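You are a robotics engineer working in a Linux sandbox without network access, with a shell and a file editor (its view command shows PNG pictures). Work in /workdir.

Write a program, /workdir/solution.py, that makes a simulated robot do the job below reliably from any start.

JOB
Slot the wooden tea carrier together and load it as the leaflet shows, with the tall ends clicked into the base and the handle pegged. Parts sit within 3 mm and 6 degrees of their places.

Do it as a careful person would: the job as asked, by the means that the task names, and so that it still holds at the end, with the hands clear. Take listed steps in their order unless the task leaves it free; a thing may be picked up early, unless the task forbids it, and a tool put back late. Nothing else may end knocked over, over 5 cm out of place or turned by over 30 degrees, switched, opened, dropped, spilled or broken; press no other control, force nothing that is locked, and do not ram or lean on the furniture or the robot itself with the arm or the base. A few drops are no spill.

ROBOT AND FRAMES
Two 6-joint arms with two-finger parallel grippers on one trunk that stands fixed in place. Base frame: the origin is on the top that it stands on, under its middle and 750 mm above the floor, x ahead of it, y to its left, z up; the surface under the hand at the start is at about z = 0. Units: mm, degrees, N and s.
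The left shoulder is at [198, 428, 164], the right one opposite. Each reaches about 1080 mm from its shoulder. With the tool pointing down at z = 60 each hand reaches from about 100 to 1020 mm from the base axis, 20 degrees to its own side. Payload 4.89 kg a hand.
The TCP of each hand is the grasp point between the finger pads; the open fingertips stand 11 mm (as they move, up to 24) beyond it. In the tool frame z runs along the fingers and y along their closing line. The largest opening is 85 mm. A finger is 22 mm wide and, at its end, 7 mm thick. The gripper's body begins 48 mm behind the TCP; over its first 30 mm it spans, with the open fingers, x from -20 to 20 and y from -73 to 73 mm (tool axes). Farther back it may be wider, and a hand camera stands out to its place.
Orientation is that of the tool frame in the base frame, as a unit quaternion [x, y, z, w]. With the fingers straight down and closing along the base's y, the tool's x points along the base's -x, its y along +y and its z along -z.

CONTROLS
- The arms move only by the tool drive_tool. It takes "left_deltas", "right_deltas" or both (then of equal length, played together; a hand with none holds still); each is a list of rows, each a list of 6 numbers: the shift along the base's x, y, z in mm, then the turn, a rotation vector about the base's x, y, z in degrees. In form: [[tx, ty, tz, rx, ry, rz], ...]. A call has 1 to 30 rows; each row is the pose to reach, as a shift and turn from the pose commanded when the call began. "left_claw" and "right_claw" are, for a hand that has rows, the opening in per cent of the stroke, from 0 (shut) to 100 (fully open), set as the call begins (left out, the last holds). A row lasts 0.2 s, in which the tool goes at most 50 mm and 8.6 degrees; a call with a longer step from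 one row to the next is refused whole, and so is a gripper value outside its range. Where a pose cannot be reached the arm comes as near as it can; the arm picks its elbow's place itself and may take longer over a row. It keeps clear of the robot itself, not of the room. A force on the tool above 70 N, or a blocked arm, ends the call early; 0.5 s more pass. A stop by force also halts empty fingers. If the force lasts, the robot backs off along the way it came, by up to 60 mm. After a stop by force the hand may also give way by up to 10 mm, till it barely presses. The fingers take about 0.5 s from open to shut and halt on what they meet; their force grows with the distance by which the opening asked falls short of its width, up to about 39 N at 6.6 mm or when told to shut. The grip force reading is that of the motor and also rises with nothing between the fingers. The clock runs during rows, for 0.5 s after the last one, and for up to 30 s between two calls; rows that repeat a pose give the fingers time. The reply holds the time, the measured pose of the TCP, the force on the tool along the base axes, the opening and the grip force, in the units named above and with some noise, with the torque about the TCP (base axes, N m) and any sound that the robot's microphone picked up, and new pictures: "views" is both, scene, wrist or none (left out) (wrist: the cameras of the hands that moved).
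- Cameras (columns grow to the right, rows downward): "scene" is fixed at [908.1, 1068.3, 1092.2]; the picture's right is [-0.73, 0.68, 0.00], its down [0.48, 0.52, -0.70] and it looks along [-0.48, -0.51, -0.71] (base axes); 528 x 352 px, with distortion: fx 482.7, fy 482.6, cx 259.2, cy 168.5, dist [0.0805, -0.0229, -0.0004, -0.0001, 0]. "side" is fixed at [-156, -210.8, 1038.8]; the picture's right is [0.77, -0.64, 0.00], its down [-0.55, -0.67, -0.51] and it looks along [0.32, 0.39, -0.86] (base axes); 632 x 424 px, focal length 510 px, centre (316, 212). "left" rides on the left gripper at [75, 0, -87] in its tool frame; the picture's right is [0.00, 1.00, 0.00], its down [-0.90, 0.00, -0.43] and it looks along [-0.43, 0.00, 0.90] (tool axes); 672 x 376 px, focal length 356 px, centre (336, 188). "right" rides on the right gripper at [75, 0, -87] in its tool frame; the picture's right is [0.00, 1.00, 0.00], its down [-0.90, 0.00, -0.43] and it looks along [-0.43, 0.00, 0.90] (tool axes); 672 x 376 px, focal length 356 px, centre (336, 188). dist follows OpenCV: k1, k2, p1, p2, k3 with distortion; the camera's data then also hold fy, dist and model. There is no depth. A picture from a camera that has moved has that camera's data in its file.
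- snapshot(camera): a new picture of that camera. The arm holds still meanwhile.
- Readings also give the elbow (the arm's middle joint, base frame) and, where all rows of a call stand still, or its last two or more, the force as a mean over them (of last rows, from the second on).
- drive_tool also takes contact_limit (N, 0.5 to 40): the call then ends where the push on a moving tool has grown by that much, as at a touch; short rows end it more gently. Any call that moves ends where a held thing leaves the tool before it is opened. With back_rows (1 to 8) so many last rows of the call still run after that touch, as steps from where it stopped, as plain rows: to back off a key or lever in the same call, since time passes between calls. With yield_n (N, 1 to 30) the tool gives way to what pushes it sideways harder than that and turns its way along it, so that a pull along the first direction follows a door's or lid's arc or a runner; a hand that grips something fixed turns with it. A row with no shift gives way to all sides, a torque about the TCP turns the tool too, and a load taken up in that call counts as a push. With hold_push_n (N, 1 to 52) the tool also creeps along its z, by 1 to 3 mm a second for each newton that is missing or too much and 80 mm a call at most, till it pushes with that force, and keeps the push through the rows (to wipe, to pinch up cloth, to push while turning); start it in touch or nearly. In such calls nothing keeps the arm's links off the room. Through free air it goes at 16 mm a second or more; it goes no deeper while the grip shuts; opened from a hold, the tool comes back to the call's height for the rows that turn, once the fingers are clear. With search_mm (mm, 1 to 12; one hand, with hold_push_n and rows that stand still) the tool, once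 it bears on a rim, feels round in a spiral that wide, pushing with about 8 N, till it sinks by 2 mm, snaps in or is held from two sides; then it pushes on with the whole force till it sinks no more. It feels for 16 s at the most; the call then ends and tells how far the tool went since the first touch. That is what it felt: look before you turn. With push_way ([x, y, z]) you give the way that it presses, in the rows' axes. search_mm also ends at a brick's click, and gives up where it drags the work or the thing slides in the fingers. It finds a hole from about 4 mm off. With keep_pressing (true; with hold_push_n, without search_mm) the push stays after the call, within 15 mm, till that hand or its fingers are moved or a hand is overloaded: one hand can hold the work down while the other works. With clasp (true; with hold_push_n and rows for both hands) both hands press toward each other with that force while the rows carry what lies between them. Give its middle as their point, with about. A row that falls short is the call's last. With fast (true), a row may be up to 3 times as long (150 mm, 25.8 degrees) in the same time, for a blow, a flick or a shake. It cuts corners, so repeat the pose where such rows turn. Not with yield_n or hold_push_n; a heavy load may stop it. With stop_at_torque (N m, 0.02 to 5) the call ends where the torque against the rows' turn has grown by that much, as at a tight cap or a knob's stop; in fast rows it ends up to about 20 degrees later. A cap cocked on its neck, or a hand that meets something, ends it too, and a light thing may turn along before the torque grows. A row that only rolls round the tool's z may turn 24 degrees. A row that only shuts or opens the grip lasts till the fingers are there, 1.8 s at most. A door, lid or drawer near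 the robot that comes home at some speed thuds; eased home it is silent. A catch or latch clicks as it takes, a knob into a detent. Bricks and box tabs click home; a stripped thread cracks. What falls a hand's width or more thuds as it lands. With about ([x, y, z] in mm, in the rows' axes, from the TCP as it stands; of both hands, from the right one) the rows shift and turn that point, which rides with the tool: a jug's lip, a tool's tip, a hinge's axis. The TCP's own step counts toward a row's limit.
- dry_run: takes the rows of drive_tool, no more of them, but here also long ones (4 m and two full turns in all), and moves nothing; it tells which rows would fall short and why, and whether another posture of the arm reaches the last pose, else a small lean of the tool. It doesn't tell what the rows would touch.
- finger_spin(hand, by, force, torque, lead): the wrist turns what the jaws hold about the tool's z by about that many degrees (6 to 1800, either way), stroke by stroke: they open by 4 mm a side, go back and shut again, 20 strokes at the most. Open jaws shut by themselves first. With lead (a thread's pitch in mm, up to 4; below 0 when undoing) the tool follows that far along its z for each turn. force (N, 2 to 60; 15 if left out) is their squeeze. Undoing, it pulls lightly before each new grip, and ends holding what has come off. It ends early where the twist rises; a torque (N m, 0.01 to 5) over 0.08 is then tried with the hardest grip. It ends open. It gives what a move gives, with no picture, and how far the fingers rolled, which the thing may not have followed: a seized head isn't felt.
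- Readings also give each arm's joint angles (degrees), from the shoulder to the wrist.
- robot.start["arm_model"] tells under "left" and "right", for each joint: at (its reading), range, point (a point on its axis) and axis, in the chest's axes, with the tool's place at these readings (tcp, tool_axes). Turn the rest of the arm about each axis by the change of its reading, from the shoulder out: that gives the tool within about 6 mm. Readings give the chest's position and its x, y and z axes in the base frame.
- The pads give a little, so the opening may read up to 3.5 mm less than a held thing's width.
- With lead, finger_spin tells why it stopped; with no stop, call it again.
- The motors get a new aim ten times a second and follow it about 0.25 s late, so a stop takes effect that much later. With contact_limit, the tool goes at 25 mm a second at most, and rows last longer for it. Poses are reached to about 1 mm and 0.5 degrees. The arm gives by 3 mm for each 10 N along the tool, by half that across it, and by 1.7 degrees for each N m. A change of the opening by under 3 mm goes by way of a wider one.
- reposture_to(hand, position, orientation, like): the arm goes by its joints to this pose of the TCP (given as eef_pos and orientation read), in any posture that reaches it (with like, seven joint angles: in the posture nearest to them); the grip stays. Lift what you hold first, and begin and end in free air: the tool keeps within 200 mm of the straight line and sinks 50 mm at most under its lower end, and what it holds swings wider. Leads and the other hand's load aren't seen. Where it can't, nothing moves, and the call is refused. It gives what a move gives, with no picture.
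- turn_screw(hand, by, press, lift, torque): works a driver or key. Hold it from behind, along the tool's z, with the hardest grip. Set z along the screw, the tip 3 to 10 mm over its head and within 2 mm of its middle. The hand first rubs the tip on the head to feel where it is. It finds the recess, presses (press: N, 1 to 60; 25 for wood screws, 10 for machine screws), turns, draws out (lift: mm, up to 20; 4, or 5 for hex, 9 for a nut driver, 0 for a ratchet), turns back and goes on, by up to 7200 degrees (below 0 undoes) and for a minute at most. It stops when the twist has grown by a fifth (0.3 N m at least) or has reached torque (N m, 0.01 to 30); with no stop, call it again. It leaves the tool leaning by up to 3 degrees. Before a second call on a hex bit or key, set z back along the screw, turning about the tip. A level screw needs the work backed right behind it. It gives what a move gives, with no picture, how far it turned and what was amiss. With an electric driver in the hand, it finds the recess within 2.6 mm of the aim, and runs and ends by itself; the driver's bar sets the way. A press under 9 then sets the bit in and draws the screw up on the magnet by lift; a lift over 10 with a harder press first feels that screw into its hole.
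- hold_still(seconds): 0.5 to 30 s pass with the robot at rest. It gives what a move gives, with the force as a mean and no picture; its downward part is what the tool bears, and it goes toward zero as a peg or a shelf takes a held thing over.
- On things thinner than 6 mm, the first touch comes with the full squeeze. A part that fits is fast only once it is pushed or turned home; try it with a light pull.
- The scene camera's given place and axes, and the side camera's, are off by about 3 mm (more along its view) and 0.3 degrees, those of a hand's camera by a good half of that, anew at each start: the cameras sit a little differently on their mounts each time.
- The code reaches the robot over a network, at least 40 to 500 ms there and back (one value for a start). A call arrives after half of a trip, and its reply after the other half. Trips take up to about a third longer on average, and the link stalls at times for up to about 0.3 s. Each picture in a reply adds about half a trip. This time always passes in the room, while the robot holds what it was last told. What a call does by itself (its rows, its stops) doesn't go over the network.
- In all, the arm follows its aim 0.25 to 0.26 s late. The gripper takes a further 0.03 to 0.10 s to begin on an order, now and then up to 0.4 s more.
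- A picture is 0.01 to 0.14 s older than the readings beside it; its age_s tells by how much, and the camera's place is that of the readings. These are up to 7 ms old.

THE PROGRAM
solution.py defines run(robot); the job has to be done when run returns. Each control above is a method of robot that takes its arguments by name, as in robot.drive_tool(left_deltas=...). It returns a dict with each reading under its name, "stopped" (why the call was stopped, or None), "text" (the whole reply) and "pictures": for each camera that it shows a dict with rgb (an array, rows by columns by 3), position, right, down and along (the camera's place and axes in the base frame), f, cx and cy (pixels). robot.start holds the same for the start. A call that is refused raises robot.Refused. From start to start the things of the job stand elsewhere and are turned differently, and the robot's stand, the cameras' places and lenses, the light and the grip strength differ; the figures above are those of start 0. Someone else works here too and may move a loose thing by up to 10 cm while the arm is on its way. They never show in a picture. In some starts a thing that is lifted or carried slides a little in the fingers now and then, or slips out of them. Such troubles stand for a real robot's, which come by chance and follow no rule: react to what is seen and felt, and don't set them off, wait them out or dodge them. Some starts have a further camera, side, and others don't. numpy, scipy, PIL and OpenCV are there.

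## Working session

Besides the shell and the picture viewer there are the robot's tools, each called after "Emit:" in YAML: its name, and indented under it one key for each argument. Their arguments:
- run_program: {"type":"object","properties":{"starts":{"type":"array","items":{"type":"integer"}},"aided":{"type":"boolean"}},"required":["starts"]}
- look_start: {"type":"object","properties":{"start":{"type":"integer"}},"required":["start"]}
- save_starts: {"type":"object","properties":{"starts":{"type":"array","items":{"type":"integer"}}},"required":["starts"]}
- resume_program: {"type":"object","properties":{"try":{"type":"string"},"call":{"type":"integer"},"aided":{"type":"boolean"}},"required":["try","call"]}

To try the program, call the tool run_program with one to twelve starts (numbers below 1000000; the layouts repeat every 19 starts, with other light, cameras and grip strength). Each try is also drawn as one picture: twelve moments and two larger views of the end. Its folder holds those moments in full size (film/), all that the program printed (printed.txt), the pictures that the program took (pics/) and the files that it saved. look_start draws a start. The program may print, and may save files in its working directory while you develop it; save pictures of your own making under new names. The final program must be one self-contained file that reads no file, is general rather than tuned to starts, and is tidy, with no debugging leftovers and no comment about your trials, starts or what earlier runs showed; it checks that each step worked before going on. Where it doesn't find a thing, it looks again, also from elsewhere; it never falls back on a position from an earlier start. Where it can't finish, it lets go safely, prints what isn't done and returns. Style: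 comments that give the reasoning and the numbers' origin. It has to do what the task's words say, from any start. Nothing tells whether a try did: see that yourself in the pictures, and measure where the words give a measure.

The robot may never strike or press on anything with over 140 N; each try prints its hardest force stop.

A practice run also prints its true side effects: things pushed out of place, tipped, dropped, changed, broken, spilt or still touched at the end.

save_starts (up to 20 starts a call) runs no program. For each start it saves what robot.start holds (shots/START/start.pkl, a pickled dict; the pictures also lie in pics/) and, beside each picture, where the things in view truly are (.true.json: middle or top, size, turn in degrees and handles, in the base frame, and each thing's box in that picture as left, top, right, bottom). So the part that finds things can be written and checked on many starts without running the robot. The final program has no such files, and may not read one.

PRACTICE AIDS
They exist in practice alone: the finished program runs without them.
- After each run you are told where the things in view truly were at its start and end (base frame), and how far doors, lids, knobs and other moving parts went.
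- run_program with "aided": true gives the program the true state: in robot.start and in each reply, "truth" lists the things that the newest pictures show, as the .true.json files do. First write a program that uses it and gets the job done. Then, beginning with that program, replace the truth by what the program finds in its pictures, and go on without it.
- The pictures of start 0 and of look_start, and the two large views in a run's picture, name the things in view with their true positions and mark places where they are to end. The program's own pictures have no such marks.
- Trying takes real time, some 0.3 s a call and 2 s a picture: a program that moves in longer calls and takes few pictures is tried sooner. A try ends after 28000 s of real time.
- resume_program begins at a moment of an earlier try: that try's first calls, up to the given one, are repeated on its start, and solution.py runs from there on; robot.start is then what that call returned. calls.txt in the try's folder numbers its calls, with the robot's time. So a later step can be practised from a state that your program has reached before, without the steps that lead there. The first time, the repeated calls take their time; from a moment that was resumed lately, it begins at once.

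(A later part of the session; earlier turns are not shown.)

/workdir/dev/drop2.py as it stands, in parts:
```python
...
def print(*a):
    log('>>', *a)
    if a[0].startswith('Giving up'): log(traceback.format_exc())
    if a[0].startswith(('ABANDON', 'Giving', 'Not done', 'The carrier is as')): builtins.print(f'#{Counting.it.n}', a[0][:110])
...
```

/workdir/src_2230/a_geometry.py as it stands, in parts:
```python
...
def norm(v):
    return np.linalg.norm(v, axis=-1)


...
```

Emit:
run_program:
  starts: [89,90,91,92,93,94,95,96,97,98,99,100]

```text
start 89: the program ran to its end; ended at 1344 s after 772 calls; force stops 0; side effects: none; picture: runs/036_start89/film.png
truly, at the start (base frame, mm): grooved base middle [265.0, 52.0, 9.0], turned 11.0 degrees; cross board middle [334.0, 303.0, 31.0], turned -94.0 degrees; cross board middle [331.0, 263.0, 31.0], turned -94.0 degrees; centre board middle [339.0, -225.0, 26.0], turned -95.0 degrees; side rail middle [379.0, -228.0, 26.0], turned -95.0 degrees; side rail middle [419.0, -232.0, 26.0], turned -95.0 degrees; handle bar middle [269.0, 499.0, 31.0], turned -19.0 degrees; locking peg middle [-3.0, 281.0, 25.0], turned 106.0 degrees; locking peg middle [40.0, 67.0, 25.0], turned 89.0 degrees; flowered tea cup middle [57.0, -84.0, 34.0], turned 92.0 degrees; flowered tea cup middle [79.0, -172.0, 34.0], turned -165.0 degrees; flowered tea cup middle [-63.0, -265.0, 34.0], turned -92.0 degrees; flowered tea cup middle [256.0, -278.0, 34.0], turned 57.0 degrees; steel creamer middle [236.0, -395.0, 37.0], turned 95.0 degrees; blue sugar pot middle [135.0, -265.0, 29.0], turned -89.0 degrees; blue pot lid middle [-45.0, 178.0, 14.0], turned -77.0 degrees
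truly, at the end (base frame, mm): grooved base middle [286.0, 75.0, 9.0], turned -13.0 degrees; cross board middle [249.0, 83.0, 34.0], turned 167.0 degrees; cross board middle [323.0, 66.0, 34.0], turned 167.0 degrees; centre board middle [285.0, 75.0, 39.0], turned -13.0 degrees; side rail middle [269.0, 3.0, 39.0], turned -13.0 degrees; side rail middle [303.0, 146.0, 39.0], turned -13.0 degrees; handle bar middle [286.0, 74.0, 122.0], turned 167.0 degrees; locking peg middle [159.0, 104.0, 130.0], turned 166.0 degrees; locking peg middle [413.0, 45.0, 130.0], turned 2.0 degrees; flowered tea cup middle [203.0, 57.0, 52.0], turned 62.0 degrees; flowered tea cup middle [351.0, 20.0, 52.0], turned -77.0 degrees; flowered tea cup middle [220.0, 128.0, 52.0], turned -154.0 degrees; flowered tea cup middle [368.0, 93.0, 52.0], turned 90.0 degrees; steel creamer middle [276.0, 38.0, 55.0], turned -16.0 degrees; blue sugar pot middle [294.0, 111.0, 47.0], turned -75.0 degrees; blue pot lid middle [294.0, 112.0, 83.0], turned -46.0 degrees
The tall end is in its place.
The carrier is drawn to where the arms have room.
The tall end is in its place.
The cross board is in its place.
Trouble: the cross board slipped out of the right hand.
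The cross board has dropped into its place.
The centre board is in its place.
The side rail is in its place.
The side rail is in its place.
The carrier is drawn to where the arms have room.
The handle bar is in its place.
The peg is in its place.
The peg is in its place.
The cup is in its place.
The cup is in its place.
The cup is in its place.
The cup is in its place.
The sugar pot is in its place.
The creamer is in its place.
The lid is in its place.
The carrier is assembled and loaded.

start 90: the program ran to its end; ended at 1473 s after 951 calls; force stops 0; side effects: none; picture: runs/036_start90/film.png
truly, at the start (base frame, mm): grooved base middle [252.0, 162.0, 9.0], turned -8.0 degrees; cross board middle [325.0, 426.0, 31.0], turned -90.0 degrees; cross board middle [325.0, 386.0, 31.0], turned -90.0 degrees; centre board middle [334.0, -191.0, 26.0], turned -87.0 degrees; side rail middle [374.0, -189.0, 26.0], turned -87.0 degrees; side rail middle [414.0, -187.0, 26.0], turned -87.0 degrees; handle bar middle [316.0, 574.0, 31.0], turned -1.0 degrees; locking peg middle [11.0, 229.0, 25.0], turned 175.0 degrees; locking peg middle [197.0, 426.0, 25.0], turned -113.0 degrees; flowered tea cup middle [201.0, -45.0, 34.0], turned 125.0 degrees; flowered tea cup middle [217.0, -250.0, 34.0], turned -71.0 degrees; flowered tea cup middle [-10.0, -230.0, 34.0], turned 96.0 degrees; flowered tea cup middle [96.0, -111.0, 34.0], turned -79.0 degrees; steel creamer middle [88.0, -264.0, 37.0], turned -61.0 degrees; blue sugar pot middle [201.0, -157.0, 29.0], turned -164.0 degrees; blue pot lid middle [36.0, 99.0, 14.0], turned -163.0 degrees
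truly, at the end (base frame, mm): grooved base middle [257.0, 163.0, 9.0], turned -10.0 degrees; cross board middle [220.0, 169.0, 34.0], turned 170.0 degrees; cross board middle [295.0, 156.0, 34.0], turned 170.0 degrees; centre board middle [258.0, 163.0, 39.0], turned -10.0 degrees; side rail middle [270.0, 235.0, 39.0], turned 170.0 degrees; side rail middle [243.0, 89.0, 39.0], turned -10.0 degrees; handle bar middle [258.0, 163.0, 122.0], turned 170.0 degrees; locking peg middle [131.0, 186.0, 130.0], turned -136.0 degrees; locking peg middle [387.0, 139.0, 130.0], turned -108.0 degrees; flowered tea cup middle [338.0, 185.0, 52.0], turned 162.0 degrees; flowered tea cup middle [325.0, 111.0, 52.0], turned -138.0 degrees; flowered tea cup middle [189.0, 212.0, 52.0], turned -160.0 degrees; flowered tea cup middle [175.0, 140.0, 52.0], turned -16.0 degrees; steel creamer middle [248.0, 127.0, 55.0], turned -11.0 degrees; blue sugar pot middle [264.0, 199.0, 47.0], turned -102.0 degrees; blue pot lid middle [264.0, 198.0, 83.0], turned -144.0 degrees
The tall end is in its place.
The tall end is in its place.
The cross board is in its place.
The cross board is in its place.
The centre board is in its place.
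Trouble: there is no room to put the side rail in as it is held.
The side rail is in its place.
The side rail is in its place.
The handle bar is in its place.
The peg is in its place.
The peg is in its place.
The cup is in its place.
The cup is in its place.
Trouble: the cup is not where it was.
The cup is in its place.
The cup is in its place.
The sugar pot is in its place.
The creamer is in its place.
The lid is in its place.
The carrier is assembled and loaded.

start 91: the program ran to its end; ended at 1217 s after 735 calls; force stops 0; side effects: none; picture: runs/036_start91/film.png
truly, at the start (base frame, mm): grooved base middle [295.0, 200.0, 9.0], turned -90.0 degrees; cross board middle [387.0, 475.0, 31.0], turned -98.0 degrees; cross board middle [382.0, 435.0, 31.0], turned -98.0 degrees; centre board middle [385.0, -101.0, 26.0], turned -96.0 degrees; side rail middle [425.0, -105.0, 26.0], turned -96.0 degrees; side rail middle [464.0, -109.0, 26.0], turned -96.0 degrees; handle bar middle [325.0, 620.0, 31.0], turned 0.0 degrees; locking peg middle [102.0, 270.0, 25.0], turned 158.0 degrees; locking peg middle [461.0, 329.0, 25.0], turned -134.0 degrees; flowered tea cup middle [122.0, 217.0, 34.0], turned 178.0 degrees; flowered tea cup middle [211.0, 13.0, 34.0], turned -107.0 degrees; flowered tea cup middle [465.0, 263.0, 34.0], turned 176.0 degrees; flowered tea cup middle [206.0, -295.0, 34.0], turned 113.0 degrees; steel creamer middle [87.0, 88.0, 37.0], turned 103.0 degrees; blue sugar pot middle [220.0, -84.0, 29.0], turned -141.0 degrees; blue pot lid middle [294.0, 726.0, 14.0], turned 57.0 degrees
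truly, at the end (base frame, mm): grooved base middle [291.0, 202.0, 9.0], turned -90.0 degrees; cross board middle [291.0, 164.0, 34.0], turned -90.0 degrees; cross board middle [291.0, 240.0, 34.0], turned -90.0 degrees; centre board middle [291.0, 202.0, 39.0], turned -90.0 degrees; side rail middle [216.0, 203.0, 39.0], turned -90.0 degrees; side rail middle [365.0, 201.0, 39.0], turned -90.0 degrees; handle bar middle [291.0, 203.0, 122.0], turned -91.0 degrees; locking peg middle [290.0, 73.0, 130.0], turned 127.0 degrees; locking peg middle [292.0, 332.0, 130.0], turned -104.0 degrees; flowered tea cup middle [327.0, 126.0, 52.0], turned 163.0 degrees; flowered tea cup middle [255.0, 278.0, 52.0], turned -34.0 degrees; flowered tea cup middle [329.0, 279.0, 52.0], turned -171.0 degrees; flowered tea cup middle [253.0, 127.0, 52.0], turned 172.0 degrees; steel creamer middle [254.0, 203.0, 55.0], turned -91.0 degrees; blue sugar pot middle [328.0, 201.0, 47.0], turned -142.0 degrees; blue pot lid middle [329.0, 201.0, 83.0], turned -78.0 degrees
The tall end is in its place.
The tall end is in its place.
The cross board is in its place.
The cross board is in its place.
The centre board is in its place.
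The side rail is in its place.
The side rail is in its place.
The handle bar is in its place.
The peg is in its place.
The peg is in its place.
The cup is in its place.
The cup is in its place.
The cup is in its place.
The cup is in its place.
The sugar pot is in its place.
The creamer is in its place.
The lid is in its place.
The carrier is assembled and loaded.

start 92: the program ran to its end; ended at 1649 s after 873 calls; force stops 0; side effects: none; picture: runs/036_start92/film.png
truly, at the start (base frame, mm): grooved base middle [302.0, 202.0, 9.0], turned 177.0 degrees; cross board middle [277.0, 429.0, 31.0], turned -94.0 degrees; cross board middle [274.0, 389.0, 31.0], turned -94.0 degrees; centre board middle [326.0, -163.0, 26.0], turned -90.0 degrees; side rail middle [366.0, -163.0, 26.0], turned -90.0 degrees; side rail middle [406.0, -163.0, 26.0], turned -90.0 degrees; handle bar middle [273.0, 573.0, 31.0], turned 2.0 degrees; locking peg middle [1.0, 284.0, 25.0], turned -38.0 degrees; locking peg middle [419.0, 375.0, 25.0], turned 112.0 degrees; flowered tea cup middle [200.0, 40.0, 34.0], turned 88.0 degrees; flowered tea cup middle [481.0, -235.0, 34.0], turned 28.0 degrees; flowered tea cup middle [84.0, -300.0, 34.0], turned 155.0 degrees; steel creamer middle [244.0, -136.0, 37.0], turned -133.0 degrees; blue sugar pot middle [152.0, -127.0, 29.0], turned 139.0 degrees; blue pot lid middle [147.0, 641.0, 14.0], turned 88.0 degrees; tall end board middle [280.0, 469.0, 72.0], turned -94.0 degrees
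truly, at the end (base frame, mm): grooved base middle [304.0, 181.0, 9.0], turned 176.0 degrees; cross board middle [266.0, 184.0, 34.0], turned -4.0 degrees; cross board middle [342.0, 179.0, 34.0], turned 176.0 degrees; centre board middle [304.0, 181.0, 39.0], turned 176.0 degrees; side rail middle [308.0, 255.0, 39.0], turned -4.0 degrees; side rail middle [300.0, 108.0, 39.0], turned -4.0 degrees; handle bar middle [304.0, 181.0, 122.0], turned 177.0 degrees; locking peg middle [433.0, 173.0, 130.0], turned -146.0 degrees; locking peg middle [175.0, 188.0, 130.0], turned 34.0 degrees; flowered tea cup middle [231.0, 223.0, 52.0], turned 130.0 degrees; flowered tea cup middle [382.0, 214.0, 52.0], turned 65.0 degrees; flowered tea cup middle [378.0, 140.0, 52.0], turned 85.0 degrees; flowered tea cup middle [226.0, 149.0, 52.0], turned 4.0 degrees; steel creamer middle [302.0, 143.0, 55.0], turned -2.0 degrees; blue sugar pot middle [305.0, 218.0, 47.0], turned -151.0 degrees; blue pot lid middle [305.0, 217.0, 83.0], turned -126.0 degrees
Trouble: the tall end slipped out of the right hand.
The tall end is in its place.
The carrier is drawn to where the arms have room.
The tall end is in its place.
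The cross board is in its place.
The cross board is in its place.
The centre board is in its place.
The side rail is in its place.
The side rail is in its place.
The handle bar is in its place.
The peg is in its place.
The peg is in its place.
The cup is in its place.
The cup is in its place.
The cup is in its place.
The cup is in its place.
The sugar pot is in its place.
Trouble: the creamer slipped out of the right hand.
Trouble: the creamer is not where it was.
The creamer is in its place.
Trouble: the left hand fell short of [149. 640.  35.].
Trouble: the left hand fell short of [146. 640.  36.].
Trouble: the left hand fell short of [147. 641.  36.].
Trouble: the left hand fell short of [147. 641.  36.].
Trouble: the left hand fell short of [147. 641.  36.].
Trouble: the left hand fell short of [147. 640.  37.].
Trouble: the left hand fell short of [147. 641.  37.].
The lid is in its place.
The carrier is assembled and loaded.

start 93: the program ran to its end; ended at 1669 s after 843 calls; force stops 0; side effects: none; picture: runs/036_start93/film.png
truly, at the start (base frame, mm): grooved base middle [341.0, 10.0, 9.0], turned 22.0 degrees; cross board middle [275.0, 269.0, 31.0], turned -89.0 degrees; cross board middle [276.0, 229.0, 31.0], turned -89.0 degrees; centre board middle [390.0, -285.0, 26.0], turned -89.0 degrees; side rail middle [430.0, -284.0, 26.0], turned -89.0 degrees; side rail middle [470.0, -283.0, 26.0], turned -89.0 degrees; handle bar middle [360.0, 415.0, 31.0], turned -1.0 degrees; locking peg middle [135.0, 204.0, 25.0], turned -14.0 degrees; locking peg middle [129.0, 33.0, 25.0], turned 58.0 degrees; flowered tea cup middle [63.0, -182.0, 34.0], turned -90.0 degrees; flowered tea cup middle [210.0, -229.0, 34.0],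 turned 2.0 degrees; flowered tea cup middle [224.0, -395.0, 34.0], turned -10.0 degrees; flowered tea cup middle [591.0, -274.0, 34.0], turned 137.0 degrees; steel creamer middle [273.0, -495.0, 37.0], turned 129.0 degrees; blue sugar pot middle [161.0, -500.0, 29.0], turned -123.0 degrees; blue pot lid middle [333.0, 519.0, 14.0], turned 111.0 degrees
truly, at the end (base frame, mm): grooved base middle [344.0, 5.0, 9.0], turned 22.0 degrees; cross board middle [379.0, 19.0, 34.0], turned -158.0 degrees; cross board middle [309.0, -9.0, 34.0], turned -158.0 degrees; centre board middle [344.0, 4.0, 39.0], turned 22.0 degrees; side rail middle [371.0, -64.0, 39.0], turned 22.0 degrees; side rail middle [317.0, 73.0, 39.0], turned 22.0 degrees; handle bar middle [344.0, 5.0, 122.0], turned 22.0 degrees; locking peg middle [465.0, 53.0, 130.0], turned -6.0 degrees; locking peg middle [224.0, -44.0, 130.0], turned 80.0 degrees; flowered tea cup middle [401.0, 67.0, 52.0], turned -156.0 degrees; flowered tea cup middle [259.0, 10.0, 52.0], turned 28.0 degrees; flowered tea cup middle [286.0, -58.0, 52.0], turned -93.0 degrees; flowered tea cup middle [427.0, -2.0, 52.0], turned 142.0 degrees; steel creamer middle [330.0, 40.0, 55.0], turned -159.0 degrees; blue sugar pot middle [357.0, -31.0, 47.0], turned -150.0 degrees; blue pot lid middle [356.0, -31.0, 83.0], turned 29.0 degrees
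The tall end is in its place.
The tall end is in its place.
The cross board is in its place.
The cross board is in its place.
Trouble: the centre board slipped out of the left hand.
The centre board is handed over.
The centre board is in its place.
The side rail is in its place.
The side rail is in its place.
The handle bar is in its place.
The peg is in its place.
The peg is in its place.
The cup is in its place.
The cup is in its place.
The cup is in its place.
The cup is in its place.
The sugar pot is in its place.
The creamer is in its place.
The lid is in its place.
The carrier is assembled and loaded.

start 94: the program ran to its end; ended at 1222 s after 673 calls; force stops 0; side effects: none; picture: runs/036_start94/film.png
truly, at the start (base frame, mm): grooved base middle [295.0, 150.0, 9.0], turned -90.0 degrees; cross board middle [339.0, 409.0, 31.0], turned -93.0 degrees; cross board middle [337.0, 369.0, 31.0], turned -93.0 degrees; centre board middle [305.0, -171.0, 26.0], turned -88.0 degrees; side rail middle [345.0, -169.0, 26.0], turned -88.0 degrees; side rail middle [385.0, -168.0, 26.0], turned -88.0 degrees; handle bar middle [268.0, 563.0, 31.0], turned -2.0 degrees; locking peg middle [167.0, 295.0, 25.0], turned 177.0 degrees; locking peg middle [376.0, 651.0, 25.0], turned 14.0 degrees; flowered tea cup middle [459.0, 107.0, 34.0], turned -13.0 degrees; flowered tea cup middle [200.0, -51.0, 34.0], turned 121.0 degrees; flowered tea cup middle [134.0, 141.0, 34.0], turned 79.0 degrees; flowered tea cup middle [509.0, -169.0, 34.0], turned -53.0 degrees; steel creamer middle [210.0, -242.0, 37.0], turned 66.0 degrees; blue sugar pot middle [52.0, 133.0, 29.0], turned -171.0 degrees; blue pot lid middle [51.0, 241.0, 14.0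], turned 1.0 degrees
truly, at the end (base frame, mm): grooved base middle [294.0, 143.0, 9.0], turned -90.0 degrees; cross board middle [294.0, 105.0, 34.0], turned -90.0 degrees; cross board middle [293.0, 181.0, 34.0], turned -90.0 degrees; centre board middle [293.0, 143.0, 39.0], turned -90.0 degrees; side rail middle [368.0, 143.0, 39.0], turned -90.0 degrees; side rail middle [220.0, 143.0, 39.0], turned -90.0 degrees; handle bar middle [294.0, 142.0, 122.0], turned -90.0 degrees; locking peg middle [293.0, 272.0, 130.0], turned 88.0 degrees; locking peg middle [294.0, 13.0, 130.0], turned -91.0 degrees; flowered tea cup middle [330.0, 219.0, 52.0], turned -61.0 degrees; flowered tea cup middle [331.0, 68.0, 52.0], turned 78.0 degrees; flowered tea cup middle [257.0, 68.0, 52.0], turned 50.0 degrees; flowered tea cup middle [255.0, 219.0, 52.0], turned -20.0 degrees; steel creamer middle [257.0, 143.0, 55.0], turned -89.0 degrees; blue sugar pot middle [330.0, 143.0, 47.0], turned 176.0 degrees; blue pot lid middle [330.0, 144.0, 83.0], turned -13.0 degrees
The tall end is in its place.
The tall end is in its place.
The cross board is in its place.
The cross board is in its place.
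The centre board is in its place.
Trouble: the side rail slipped out of the right hand.
Trouble: the side rail slipped out of the right hand.
The side rail is in its place.
The side rail is in its place.
The handle bar is in its place.
The peg is in its place.
The peg is in its place.
The cup is in its place.
The cup is in its place.
The cup is in its place.
The cup is in its place.
The sugar pot is in its place.
The creamer is in its place.
The lid is in its place.
The carrier is assembled and loaded.

start 95: the program ran to its end; ended at 1250 s after 798 calls; force stops 0; side effects: none; picture: runs/036_start95/film.png
truly, at the start (base frame, mm): grooved base middle [302.0, 192.0, 9.0], turned -91.0 degrees; cross board middle [357.0, 466.0, 31.0], turned -101.0 degrees; cross board middle [350.0, 427.0, 31.0], turned -101.0 degrees; centre board middle [400.0, -144.0, 26.0], turned -91.0 degrees; side rail middle [440.0, -145.0, 26.0], turned -91.0 degrees; side rail middle [480.0, -146.0, 26.0], turned -91.0 degrees; handle bar middle [335.0, 623.0, 31.0], turned 0.0 degrees; locking peg middle [192.0, 395.0, 25.0], turned 162.0 degrees; locking peg middle [148.0, 664.0, 25.0], turned -89.0 degrees; flowered tea cup middle [62.0, 114.0, 34.0], turned 114.0 degrees; flowered tea cup middle [150.0, -116.0, 34.0], turned 163.0 degrees; flowered tea cup middle [103.0, 213.0, 34.0], turned 177.0 degrees; flowered tea cup middle [290.0, -8.0, 34.0], turned 3.0 degrees; steel creamer middle [177.0, -272.0, 37.0], turned -113.0 degrees; blue sugar pot middle [311.0, -220.0, 29.0], turned 146.0 degrees; blue pot lid middle [70.0, 561.0, 14.0], turned -144.0 degrees
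truly, at the end (base frame, mm): grooved base middle [306.0, 192.0, 9.0], turned -93.0 degrees; cross board middle [304.0, 154.0, 34.0], turned -93.0 degrees; cross board middle [308.0, 230.0, 34.0], turned -92.0 degrees; centre board middle [306.0, 192.0, 39.0], turned -92.0 degrees; side rail middle [232.0, 195.0, 39.0], turned -93.0 degrees; side rail middle [380.0, 188.0, 39.0], turned -93.0 degrees; handle bar middle [306.0, 192.0, 122.0], turned 87.0 degrees; locking peg middle [299.0, 62.0, 130.0], turned 84.0 degrees; locking peg middle [313.0, 321.0, 130.0], turned 179.0 degrees; flowered tea cup middle [266.0, 116.0, 52.0], turned 144.0 degrees; flowered tea cup middle [346.0, 266.0, 52.0], turned 176.0 degrees; flowered tea cup middle [339.0, 114.0, 52.0], turned 131.0 degrees; flowered tea cup middle [273.0, 268.0, 52.0], turned 76.0 degrees; steel creamer middle [269.0, 192.0, 55.0], turned -92.0 degrees; blue sugar pot middle [343.0, 189.0, 47.0], turned 177.0 degrees; blue pot lid middle [343.0, 190.0, 83.0], turned 168.0 degrees
The tall end is in its place.
The tall end is in its place.
The cross board is in its place.
The cross board is in its place.
The centre board is in its place.
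The side rail is in its place.
The side rail is in its place.
The handle bar is in its place.
The peg is in its place.
The peg is in its place.
The cup is in its place.
Trouble: the cup is not where it was.
The cup is in its place.
The cup is in its place.
The cup is in its place.
The sugar pot is in its place.
The creamer is in its place.
The lid is in its place.
The carrier is assembled and loaded.

start 96: the program ran to its end; ended at 1228 s after 777 calls; force stops 0; side effects: none; picture: runs/036_start96/film.png
truly, at the start (base frame, mm): grooved base middle [304.0, -84.0, 9.0], turned -89.0 degrees; cross board middle [304.0, 176.0, 31.0], turned -96.0 degrees; cross board middle [300.0, 136.0, 31.0], turned -96.0 degrees; centre board middle [376.0, -382.0, 26.0], turned -93.0 degrees; side rail middle [416.0, -384.0, 26.0], turned -93.0 degrees; side rail middle [456.0, -386.0, 26.0], turned -93.0 degrees; handle bar middle [405.0, 323.0, 31.0], turned 2.0 degrees; locking peg middle [97.0, 280.0, 25.0], turned 148.0 degrees; locking peg middle [483.0, 101.0, 25.0], turned 111.0 degrees; flowered tea cup middle [226.0, -330.0, 34.0], turned -170.0 degrees; flowered tea cup middle [123.0, -259.0, 34.0], turned 112.0 degrees; flowered tea cup middle [455.0, -109.0, 34.0], turned 154.0 degrees; flowered tea cup middle [550.0, -402.0, 34.0], turned 60.0 degrees; steel creamer middle [135.0, -84.0, 37.0], turned -62.0 degrees; blue sugar pot middle [183.0, -529.0, 29.0], turned -85.0 degrees; blue pot lid middle [19.0, 125.0, 14.0], turned -91.0 degrees
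truly, at the end (base frame, mm): grooved base middle [299.0, -85.0, 9.0], turned -88.0 degrees; cross board middle [300.0, -123.0, 34.0], turned -89.0 degrees; cross board middle [298.0, -47.0, 34.0], turned -88.0 degrees; centre board middle [300.0, -84.0, 39.0], turned -89.0 degrees; side rail middle [225.0, -87.0, 39.0], turned 92.0 degrees; side rail middle [374.0, -82.0, 39.0], turned -88.0 degrees; handle bar middle [299.0, -84.0, 122.0], turned -88.0 degrees; locking peg middle [302.0, -214.0, 130.0], turned 105.0 degrees; locking peg middle [295.0, 46.0, 130.0], turned 127.0 degrees; flowered tea cup middle [259.0, -10.0, 52.0], turned -95.0 degrees; flowered tea cup middle [265.0, -160.0, 52.0], turned 159.0 degrees; flowered tea cup middle [337.0, -160.0, 52.0], turned 167.0 degrees; flowered tea cup middle [334.0, -7.0, 52.0], turned 149.0 degrees; steel creamer middle [261.0, -86.0, 55.0], turned -88.0 degrees; blue sugar pot middle [336.0, -83.0, 47.0], turned -51.0 degrees; blue pot lid middle [335.0, -84.0, 83.0], turned -135.0 degrees
The tall end is in its place.
The tall end is in its place.
The cross board is in its place.
The cross board is in its place.
The centre board is in its place.
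The side rail is in its place.
Trouble: the side rail slipped out of the right hand.
The side rail is handed over.
The side rail is in its place.
The handle bar is in its place.
The peg is in its place.
The peg is in its place.
The cup is in its place.
Trouble: the cup is not where it was.
The cup is in its place.
The cup is in its place.
The cup is in its place.
The sugar pot is in its place.
The creamer is in its place.
The lid is in its place.
The carrier is assembled and loaded.

start 97: the program ran to its end; ended at 1636 s after 954 calls; force stops 0; side effects: none; picture: runs/036_start97/film.png
truly, at the start (base frame, mm): grooved base middle [323.0, 100.0, 9.0], turned -25.0 degrees; cross board middle [355.0, 372.0, 31.0], turned -89.0 degrees; cross board middle [356.0, 332.0, 31.0], turned -89.0 degrees; centre board middle [373.0, -220.0, 26.0], turned -88.0 degrees; side rail middle [413.0, -218.0, 26.0], turned -88.0 degrees; side rail middle [452.0, -217.0, 26.0], turned -88.0 degrees; handle bar middle [330.0, 555.0, 31.0], turned 10.0 degrees; locking peg middle [163.0, 320.0, 25.0], turned 167.0 degrees; locking peg middle [496.0, 349.0, 25.0], turned -51.0 degrees; flowered tea cup middle [96.0, -75.0, 34.0], turned -42.0 degrees; flowered tea cup middle [102.0, 130.0, 34.0], turned -59.0 degrees; flowered tea cup middle [224.0, -170.0, 34.0], turned -85.0 degrees; flowered tea cup middle [582.0, -254.0, 34.0], turned 132.0 degrees; steel creamer middle [-21.0, -222.0, 37.0], turned -143.0 degrees; blue sugar pot middle [201.0, -333.0, 29.0], turned 59.0 degrees; blue pot lid middle [14.0, 253.0, 14.0], turned 159.0 degrees
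truly, at the end (base frame, mm): grooved base middle [324.0, 101.0, 9.0], turned -27.0 degrees; cross board middle [290.0, 119.0, 34.0], turned -27.0 degrees; cross board middle [358.0, 85.0, 34.0], turned -27.0 degrees; centre board middle [324.0, 102.0, 39.0], turned -27.0 degrees; side rail middle [291.0, 35.0, 39.0], turned -27.0 degrees; side rail middle [358.0, 167.0, 39.0], turned -27.0 degrees; handle bar middle [324.0, 101.0, 122.0], turned 153.0 degrees; locking peg middle [208.0, 160.0, 130.0], turned -142.0 degrees; locking peg middle [440.0, 43.0, 130.0], turned 16.0 degrees; flowered tea cup middle [240.0, 103.0, 52.0], turned -56.0 degrees; flowered tea cup middle [375.0, 35.0, 52.0], turned -146.0 degrees; flowered tea cup middle [273.0, 168.0, 52.0], turned -72.0 degrees; flowered tea cup middle [409.0, 100.0, 52.0], turned 119.0 degrees; steel creamer middle [308.0, 70.0, 55.0], turned -27.0 degrees; blue sugar pot middle [340.0, 134.0, 47.0], turned 99.0 degrees; blue pot lid middle [341.0, 135.0, 83.0], turned 22.0 degrees
The tall end is in its place.
The tall end is in its place.
The cross board is in its place.
The cross board is in its place.
The centre board is in its place.
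The side rail is in its place.
The side rail is in its place.
Trouble: no room for the left hand at [-57. 290. 192.].
Trouble: no room for the left hand at [-57. 292. 191.].
Trouble: no room for the left hand at [-56. 291. 192.].
The handle bar is in its place.
The peg is in its place.
The peg is in its place.
The cup is in its place.
The cup is in its place.
The cup is in its place.
The cup is in its place.
The sugar pot is in its place.
The creamer is in its place.
The lid is in its place.
The carrier is assembled and loaded.

start 98: the program ran to its end; ended at 1098 s after 663 calls; force stops 0; side effects: none; picture: runs/036_start98/film.png
truly, at the start (base frame, mm): grooved base middle [314.0, 90.0, 9.0], turned -88.0 degrees; cross board middle [358.0, 371.0, 31.0], turned -79.0 degrees; cross board middle [365.0, 332.0, 31.0], turned -79.0 degrees; centre board middle [397.0, -207.0, 26.0], turned -86.0 degrees; side rail middle [437.0, -204.0, 26.0], turned -86.0 degrees; side rail middle [477.0, -201.0, 26.0], turned -86.0 degrees; handle bar middle [429.0, 524.0, 31.0], turned -1.0 degrees; locking peg middle [85.0, 258.0, 25.0], turned 144.0 degrees; locking peg middle [251.0, 613.0, 25.0], turned 105.0 degrees; flowered tea cup middle [223.0, -93.0, 34.0], turned -89.0 degrees; flowered tea cup middle [151.0, 20.0, 34.0], turned -177.0 degrees; flowered tea cup middle [306.0, -295.0, 34.0], turned -7.0 degrees; flowered tea cup middle [89.0, -113.0, 34.0], turned -20.0 degrees; steel creamer middle [275.0, -176.0, 37.0], turned -162.0 degrees; blue sugar pot middle [206.0, -280.0, 29.0], turned 157.0 degrees; blue pot lid middle [126.0, 195.0, 14.0], turned 56.0 degrees
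truly, at the end (base frame, mm): grooved base middle [314.0, 92.0, 9.0], turned -87.0 degrees; cross board middle [316.0, 54.0, 34.0], turned -87.0 degrees; cross board middle [313.0, 130.0, 34.0], turned -87.0 degrees; centre board middle [314.0, 92.0, 39.0], turned -87.0 degrees; side rail middle [240.0, 89.0, 39.0], turned -87.0 degrees; side rail middle [388.0, 96.0, 39.0], turned -87.0 degrees; handle bar middle [315.0, 92.0, 122.0], turned -88.0 degrees; locking peg middle [310.0, 222.0, 130.0], turned -109.0 degrees; locking peg middle [320.0, -38.0, 130.0], turned -13.0 degrees; flowered tea cup middle [281.0, 14.0, 52.0], turned -103.0 degrees; flowered tea cup middle [348.0, 169.0, 52.0], turned 127.0 degrees; flowered tea cup middle [274.0, 166.0, 52.0], turned 44.0 degrees; flowered tea cup middle [354.0, 18.0, 52.0], turned -33.0 degrees; steel creamer middle [276.0, 90.0, 55.0], turned -91.0 degrees; blue sugar pot middle [351.0, 94.0, 47.0], turned 161.0 degrees; blue pot lid middle [350.0, 93.0, 83.0], turned 44.0 degrees
The tall end is in its place.
The tall end is in its place.
The cross board is in its place.
The cross board is in its place.
The centre board is in its place.
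The side rail is in its place.
The side rail is in its place.
The handle bar is in its place.
The peg is in its place.
The peg is in its place.
The cup is in its place.
The cup is in its place.
The cup is in its place.
The cup is in its place.
The sugar pot is in its place.
The creamer is in its place.
The lid is in its place.
The carrier is assembled and loaded.

start 99: the program ran to its end; ended at 1196 s after 708 calls; force stops 0; side effects: none; picture: runs/036_start99/film.png
truly, at the start (base frame, mm): grooved base middle [326.0, 105.0, 9.0], turned -77.0 degrees; cross board middle [337.0, 386.0, 31.0], turned -91.0 degrees; cross board middle [336.0, 346.0, 31.0], turned -91.0 degrees; centre board middle [380.0, -205.0, 26.0], turned -90.0 degrees; side rail middle [420.0, -205.0, 26.0], turned -90.0 degrees; side rail middle [460.0, -205.0, 26.0], turned -90.0 degrees; handle bar middle [299.0, 561.0, 31.0], turned -8.0 degrees; locking peg middle [526.0, 339.0, 25.0], turned -69.0 degrees; locking peg middle [130.0, 168.0, 25.0], turned -147.0 degrees; flowered tea cup middle [177.0, -163.0, 34.0], turned 167.0 degrees; flowered tea cup middle [89.0, 80.0, 34.0], turned 112.0 degrees; flowered tea cup middle [272.0, -168.0, 34.0], turned 19.0 degrees; flowered tea cup middle [261.0, -402.0, 34.0], turned 49.0 degrees; steel creamer middle [177.0, -312.0, 37.0], turned -79.0 degrees; blue sugar pot middle [566.0, -257.0, 29.0], turned 58.0 degrees; blue pot lid middle [15.0, 267.0, 14.0], turned -133.0 degrees
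truly, at the end (base frame, mm): grooved base middle [322.0, 103.0, 9.0], turned -77.0 degrees; cross board middle [331.0, 67.0, 34.0], turned -77.0 degrees; cross board middle [314.0, 141.0, 34.0], turned -77.0 degrees; centre board middle [322.0, 104.0, 39.0], turned -77.0 degrees; side rail middle [250.0, 88.0, 39.0], turned -77.0 degrees; side rail middle [395.0, 120.0, 39.0], turned -77.0 degrees; handle bar middle [323.0, 103.0, 122.0], turned -78.0 degrees; locking peg middle [351.0, -23.0, 130.0], turned -118.0 degrees; locking peg middle [295.0, 230.0, 130.0], turned -150.0 degrees; flowered tea cup middle [343.0, 185.0, 52.0], turned -151.0 degrees; flowered tea cup middle [270.0, 169.0, 52.0], turned 61.0 degrees; flowered tea cup middle [375.0, 39.0, 52.0], turned 14.0 degrees; flowered tea cup middle [303.0, 21.0, 52.0], turned 165.0 degrees; steel creamer middle [287.0, 96.0, 55.0], turned -76.0 degrees; blue sugar pot middle [359.0, 113.0, 47.0], turned 97.0 degrees; blue pot lid middle [359.0, 112.0, 83.0], turned -60.0 degrees
The tall end is in its place.
The tall end is in its place.
The cross board is in its place.
The cross board is in its place.
The centre board is in its place.
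The side rail is in its place.
The side rail is in its place.
The handle bar is in its place.
The peg is in its place.
The peg is in its place.
The cup is in its place.
The cup is in its place.
The cup is in its place.
The cup is in its place.
The sugar pot is in its place.
The creamer is in its place.
The lid is in its place.
The carrier is assembled and loaded.

start 100: the program ran to its end; ended at 1200 s after 684 calls; force stops 0; side effects: none; picture: runs/036_start100/film.png
truly, at the start (base frame, mm): grooved base middle [341.0, -7.0, 9.0], turned 83.0 degrees; cross board middle [368.0, 271.0, 31.0], turned -101.0 degrees; cross board middle [360.0, 232.0, 31.0], turned -101.0 degrees; centre board middle [347.0, -313.0, 26.0], turned -86.0 degrees; side rail middle [387.0, -310.0, 26.0], turned -86.0 degrees; side rail middle [427.0, -307.0, 26.0], turned -86.0 degrees; handle bar middle [350.0, 450.0, 31.0], turned 10.0 degrees; locking peg middle [221.0, 275.0, 25.0], turned -125.0 degrees; locking peg middle [134.0, 231.0, 25.0], turned 142.0 degrees; flowered tea cup middle [108.0, -188.0, 34.0], turned 53.0 degrees; flowered tea cup middle [227.0, -320.0, 34.0], turned 66.0 degrees; flowered tea cup middle [107.0, -99.0, 34.0], turned 82.0 degrees; flowered tea cup middle [242.0, -430.0, 34.0], turned -131.0 degrees; steel creamer middle [586.0, -328.0, 37.0], turned 82.0 degrees; blue sugar pot middle [112.0, -301.0, 29.0], turned 178.0 degrees; blue pot lid middle [111.0, 83.0, 14.0], turned -76.0 degrees
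truly, at the end (base frame, mm): grooved base middle [340.0, -7.0, 9.0], turned 83.0 degrees; cross board middle [335.0, -45.0, 34.0], turned -97.0 degrees; cross board middle [345.0, 30.0, 34.0], turned -97.0 degrees; centre board middle [340.0, -7.0, 39.0], turned -97.0 degrees; side rail middle [267.0, 2.0, 39.0], turned -97.0 degrees; side rail middle [413.0, -17.0, 39.0], turned -97.0 degrees; handle bar middle [339.0, -8.0, 122.0], turned 83.0 degrees; locking peg middle [323.0, -137.0, 130.0], turned 138.0 degrees; locking peg middle [355.0, 121.0, 130.0], turned 91.0 degrees; flowered tea cup middle [368.0, -87.0, 52.0], turned -14.0 degrees; flowered tea cup middle [294.0, -79.0, 52.0], turned 120.0 degrees; flowered tea cup middle [386.0, 63.0, 52.0], turned 11.0 degrees; flowered tea cup middle [312.0, 73.0, 52.0], turned -16.0 degrees; steel creamer middle [303.0, -3.0, 55.0], turned -96.0 degrees; blue sugar pot middle [375.0, -12.0, 47.0], turned 144.0 degrees; blue pot lid middle [377.0, -13.0, 83.0], turned -99.0 degrees
The tall end is in its place.
The tall end is in its place.
The cross board is in its place.
The cross board is in its place.
The centre board is in its place.
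The side rail is in its place.
The side rail is in its place.
The handle bar is in its place.
The peg is in its place.
The peg is in its place.
The cup is in its place.
The cup is in its place.
The cup is in its place.
The cup is in its place.
The sugar pot is in its place.
The creamer is in its place.
The lid is in its place.
The carrier is assembled and loaded.
```

```bash
cd /workdir; cp solution.py fallback_0100.py; rm -rf src_0100; cp -r src src_0100; ls runs/036_start92 runs/036_start92/film | head -40; ls dev
```

```text
runs/036_start92:
calls.txt
film
film.png
pics
printed.txt
solution.py

runs/036_start92/film:
00_0s.png
01_44s.png
02_107s.png
03_172s.png
04_242s.png
05_355s.png
06_569s.png
07_782s.png
08_969s.png
09_1137s.png
10_1425s.png
11_1649s.png
b0.py
b1.py
b2.py
b3.py
b4.py
base.py
blob.py
c1.py
cases.pkl
crop.py
drop.py
drop2.py
e1.py
e2.py
e3.py
e4.py
e5.py
ed.py
fake.py
g1.py
g2.py
g3.py
g4.py
k1.py
k2.py
k3.py
k4.py
k5.py
k6.py
k7.py
k8.py
kall.sh
lg.sh
lidz.py
log.py
map.py
ms.sh
n1.py
off.py
p1.py
replay.py
s1.py
s2.py
sheet.py
show.py
state.py
t1.py
t2.py
t3.py
tr.py
truth.py
util.py
vt.py
x1.py
x2.py
x3.py
x4.py
x5.py
```

View /workdir/runs/036_start95/film.png

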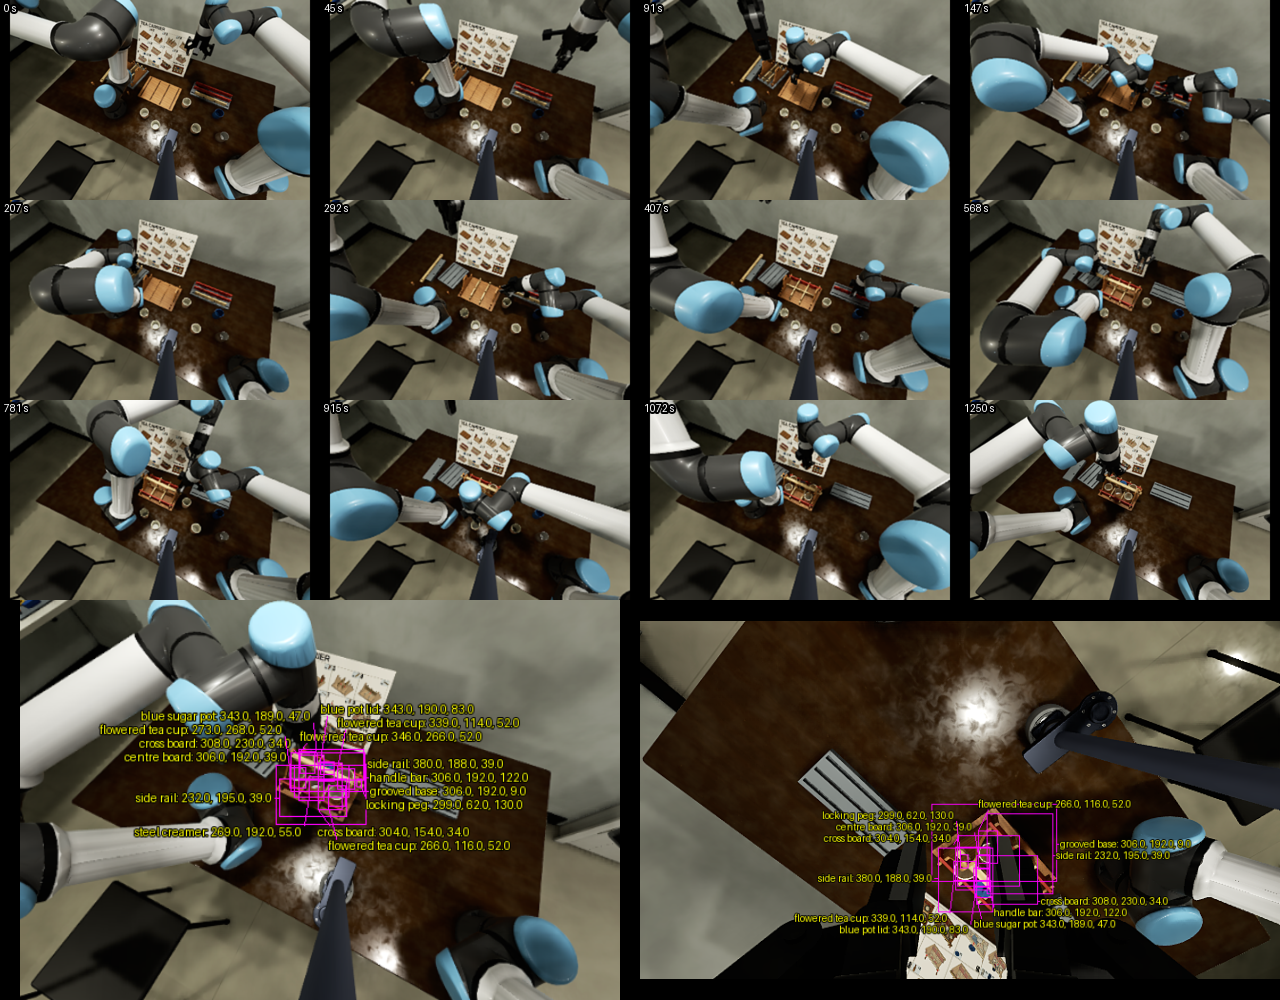

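```bash
cd /workdir; cat > dev/tol.py <<'EOF'
"""stdin: one line a start: number, then base x y yaw; cross x y x y; centre x y; rails x y x y; bar x y; pegs x y x y; cups 4*(x y); creamer x y yaw; pot x y; lid x y"""
import sys, numpy as np
from scipy.optimize import minimize
for line in sys.stdin:
    v = [float(w) for w in line.replace(';', ' ').replace(',', ' ').split()]
    if not v: continue
    n, bx, by, yaw, *v = v
    cyaw = v.pop(26); P = np.array(v).reshape(-1, 2)
    ideal = np.array([(38,0)]*2 + [(0,0)] + [(0,74)]*2 + [(0,0)] + [(130,0)]*2 + [(76,37)]*4 + [(0,37)]*3, float)
    def off(p):
        a = np.radians(p[2]); R = np.array([[np.cos(a), np.sin(a)], [-np.sin(a), np.cos(a)]])
        L = (P - p[:2]) @ R.T
        return L - ideal * np.sign(L)
    # the rounded yaw of the base is refined by the boards and the pegs, which have little play
    p = minimize(lambda p: np.sum(off(p)[[0,1,3,4]]**2) + np.sum(off(p)[6:8,1]**2) + np.sum((p - (bx,by,yaw))**2), (bx,by,yaw)).x
    e = np.linalg.norm(off(p), axis=1)
    print(int(n), 'boards %.1f bar %.1f pegs %.1f cups' % (e[:5].max(), e[5], e[6:8].max()), e[8:12].round(1), 'creamer %.1f/%.0f deg pot %.1f lid %.1f' % (e[12], (cyaw - p[2] + 90) % 180 - 90, e[13], e[14]))
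EOF
python3 dev/tol.py <<'EOF'
89 286 75 -13; 249 83 323 66; 285 75; 269 3 303 146; 286 74; 159 104 413 45; 203 57 351 20 220 128 368 93; 276 38 -16; 294 111; 294 112
90 257 163 -10; 220 169 295 156; 258 163; 270 235 243 89; 258 163; 131 186 387 139; 338 185 325 111 189 212 175 140; 248 127 -11; 264 199; 264 198
91 291 202 -90; 291 164 291 240; 291 202; 216 203 365 201; 291 203; 290 73 292 332; 327 126 255 278 329 279 253 127; 254 203 -91; 328 201; 329 201
92 304 181 176; 266 184 342 179; 304 181; 308 255 300 108; 304 181; 433 173 175 188; 231 223 382 214 378 140 226 149; 302 143 -2; 305 218; 305 217
93 344 5 22; 379 19 309 -9; 344 4; 371 -64 317 73; 344 5; 465 53 224 -44; 401 67 259 10 286 -58 427 -2; 330 40 -159; 357 -31; 356 -31
94 294 143 -90; 294 105 293 181; 293 143; 368 143 220 143; 294 142; 293 272 294 13; 330 219 331 68 257 68 255 219; 257 143 -89; 330 143; 330 144
95 306 192 -93; 304 154 308 230; 306 192; 232 195 380 188; 306 192; 299 62 313 321; 266 116 346 266 339 114 273 268; 269 192 -92; 343 189; 343 190
96 299 -85 -88; 300 -123 298 -47; 300 -84; 225 -87 374 -82; 299 -84; 302 -214 295 46; 259 -10 265 -160 337 -160 334 -7; 261 -86 -88; 336 -83; 335 -84
97 324 101 -27; 290 119 358 85; 324 102; 291 35 358 167; 324 101; 208 160 440 43; 240 103 375 35 273 168 409 100; 308 70 -27; 340 134; 341 135
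98 314 92 -87; 316 54 313 130; 314 92; 240 89 388 96; 315 92; 310 222 320 -38; 281 14 348 169 274 166 354 18; 276 90 -91; 351 94; 350 93
99 322 103 -77; 331 67 314 141; 322 104; 250 88 395 120; 323 103; 351 -23 295 230; 343 185 270 169 375 39 303 21; 287 96 -76; 359 113; 359 112
100 340 -7 83; 335 -45 345 30; 340 -7; 267 2 413 -17; 339 -8; 323 -137 355 121; 368 -87 294 -79 386 63 312 73; 303 -3 -96; 375 -12; 377 -13
EOF
```

```text
89 boards 1.1 bar 0.6 pegs 0.4 cups [1.3 1.4 0.4 0.5] creamer 1.7/-3 deg pot 0.6 lid 1.4
90 boards 1.1 bar 1.1 pegs 2.1 cups [0.5 1.5 0.6 0.6] creamer 2.5/-1 deg pot 0.3 lid 1.0
91 boards 0.9 bar 1.0 pegs 1.0 cups [0.4 0.6 1.4 0.7] creamer 0.7/-1 deg pot 0.7 lid 1.3
92 boards 0.8 bar 0.1 pegs 1.1 cups [0.9 0.4 0.4 0.4] creamer 1.2/1 deg pot 1.2 lid 1.6
93 boards 0.7 bar 0.3 pegs 0.7 cups [0.3 1.1 1.3 1.5] creamer 1.0/-1 deg pot 1.6 lid 2.2
94 boards 0.7 bar 1.0 pegs 1.0 cups [0.5 0.9 1.1 1.5] creamer 0.3/1 deg pot 0.7 lid 1.1
95 boards 0.7 bar 0.2 pegs 0.7 cups [2.1 1.  0.  1.6] creamer 1.7/1 deg pot 0.9 lid 0.1
96 boards 1.3 bar 0.8 pegs 1.1 cups [0.8 2.  1.2 0.8] creamer 1.0/0 deg pot 0.7 lid 1.0
97 boards 0.7 bar 0.4 pegs 0.3 cups [0.5 1.  0.7 0.3] creamer 1.7/-0 deg pot 1.0 lid 0.6
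98 boards 0.8 bar 0.6 pegs 0.9 cups [0.8 0.7 0.7 0.6] creamer 1.6/-3 deg pot 0.5 lid 1.6
99 boards 0.6 bar 0.9 pegs 1.0 cups [1.3 1.  1.3 0.6] creamer 0.6/1 deg pot 1.2 lid 0.4
100 boards 0.7 bar 1.0 pegs 1.1 cups [1.1 1.  0.4 0.6] creamer 0.3/1 deg pot 1.5 lid 1.2
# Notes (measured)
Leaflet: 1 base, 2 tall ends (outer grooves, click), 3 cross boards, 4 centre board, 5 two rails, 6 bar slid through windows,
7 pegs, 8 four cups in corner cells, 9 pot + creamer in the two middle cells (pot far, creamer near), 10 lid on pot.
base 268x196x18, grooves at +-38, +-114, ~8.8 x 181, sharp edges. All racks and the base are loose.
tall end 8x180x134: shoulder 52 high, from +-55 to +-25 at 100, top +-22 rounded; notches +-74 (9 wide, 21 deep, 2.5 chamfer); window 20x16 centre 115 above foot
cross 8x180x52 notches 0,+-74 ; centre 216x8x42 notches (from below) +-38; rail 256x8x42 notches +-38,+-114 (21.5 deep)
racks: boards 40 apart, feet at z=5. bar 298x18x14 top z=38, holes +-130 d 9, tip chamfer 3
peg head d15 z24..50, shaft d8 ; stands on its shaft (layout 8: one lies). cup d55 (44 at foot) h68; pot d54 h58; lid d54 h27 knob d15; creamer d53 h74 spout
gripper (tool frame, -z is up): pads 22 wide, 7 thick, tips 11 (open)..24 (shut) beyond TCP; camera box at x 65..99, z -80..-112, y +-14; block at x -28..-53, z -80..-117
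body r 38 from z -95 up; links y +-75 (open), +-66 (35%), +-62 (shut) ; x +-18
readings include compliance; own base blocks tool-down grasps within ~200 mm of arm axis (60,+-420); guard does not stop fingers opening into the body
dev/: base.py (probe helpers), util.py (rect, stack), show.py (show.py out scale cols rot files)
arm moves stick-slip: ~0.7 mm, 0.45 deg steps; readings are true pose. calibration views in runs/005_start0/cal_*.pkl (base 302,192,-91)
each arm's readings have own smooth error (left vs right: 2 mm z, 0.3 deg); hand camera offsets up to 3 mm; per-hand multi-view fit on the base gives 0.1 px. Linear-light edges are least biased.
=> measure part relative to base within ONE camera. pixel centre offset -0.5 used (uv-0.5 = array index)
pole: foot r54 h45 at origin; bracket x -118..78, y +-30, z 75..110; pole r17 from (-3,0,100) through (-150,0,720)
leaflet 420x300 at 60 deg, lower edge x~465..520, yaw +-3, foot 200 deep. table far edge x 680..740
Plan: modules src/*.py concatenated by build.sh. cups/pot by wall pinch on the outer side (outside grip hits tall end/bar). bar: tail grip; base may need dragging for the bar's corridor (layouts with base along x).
## 22 Dec 13:10
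src: a_geometry b_arms c_motion d_vision e_find f_eyes g_plan h_job. Survey+calibrate works on real sim (run 011, state_41.pkl). shots/N/found.pkl = found layout (dev/vt.py layout(n)); dev/p1.py = offline plan check.
dev/state.py: Counting, save_state, load_state, shot; ./blob.sh runs/X CALL -> dev/blob.py (BLOB, CALL) for resume.
Offline infeasible so far: creamer turn (1,15), bar corridor (8,13), lying peg (8), near-base things (8 creamer,10 lid,11 bar+peg,13 peg,17 pot)
```

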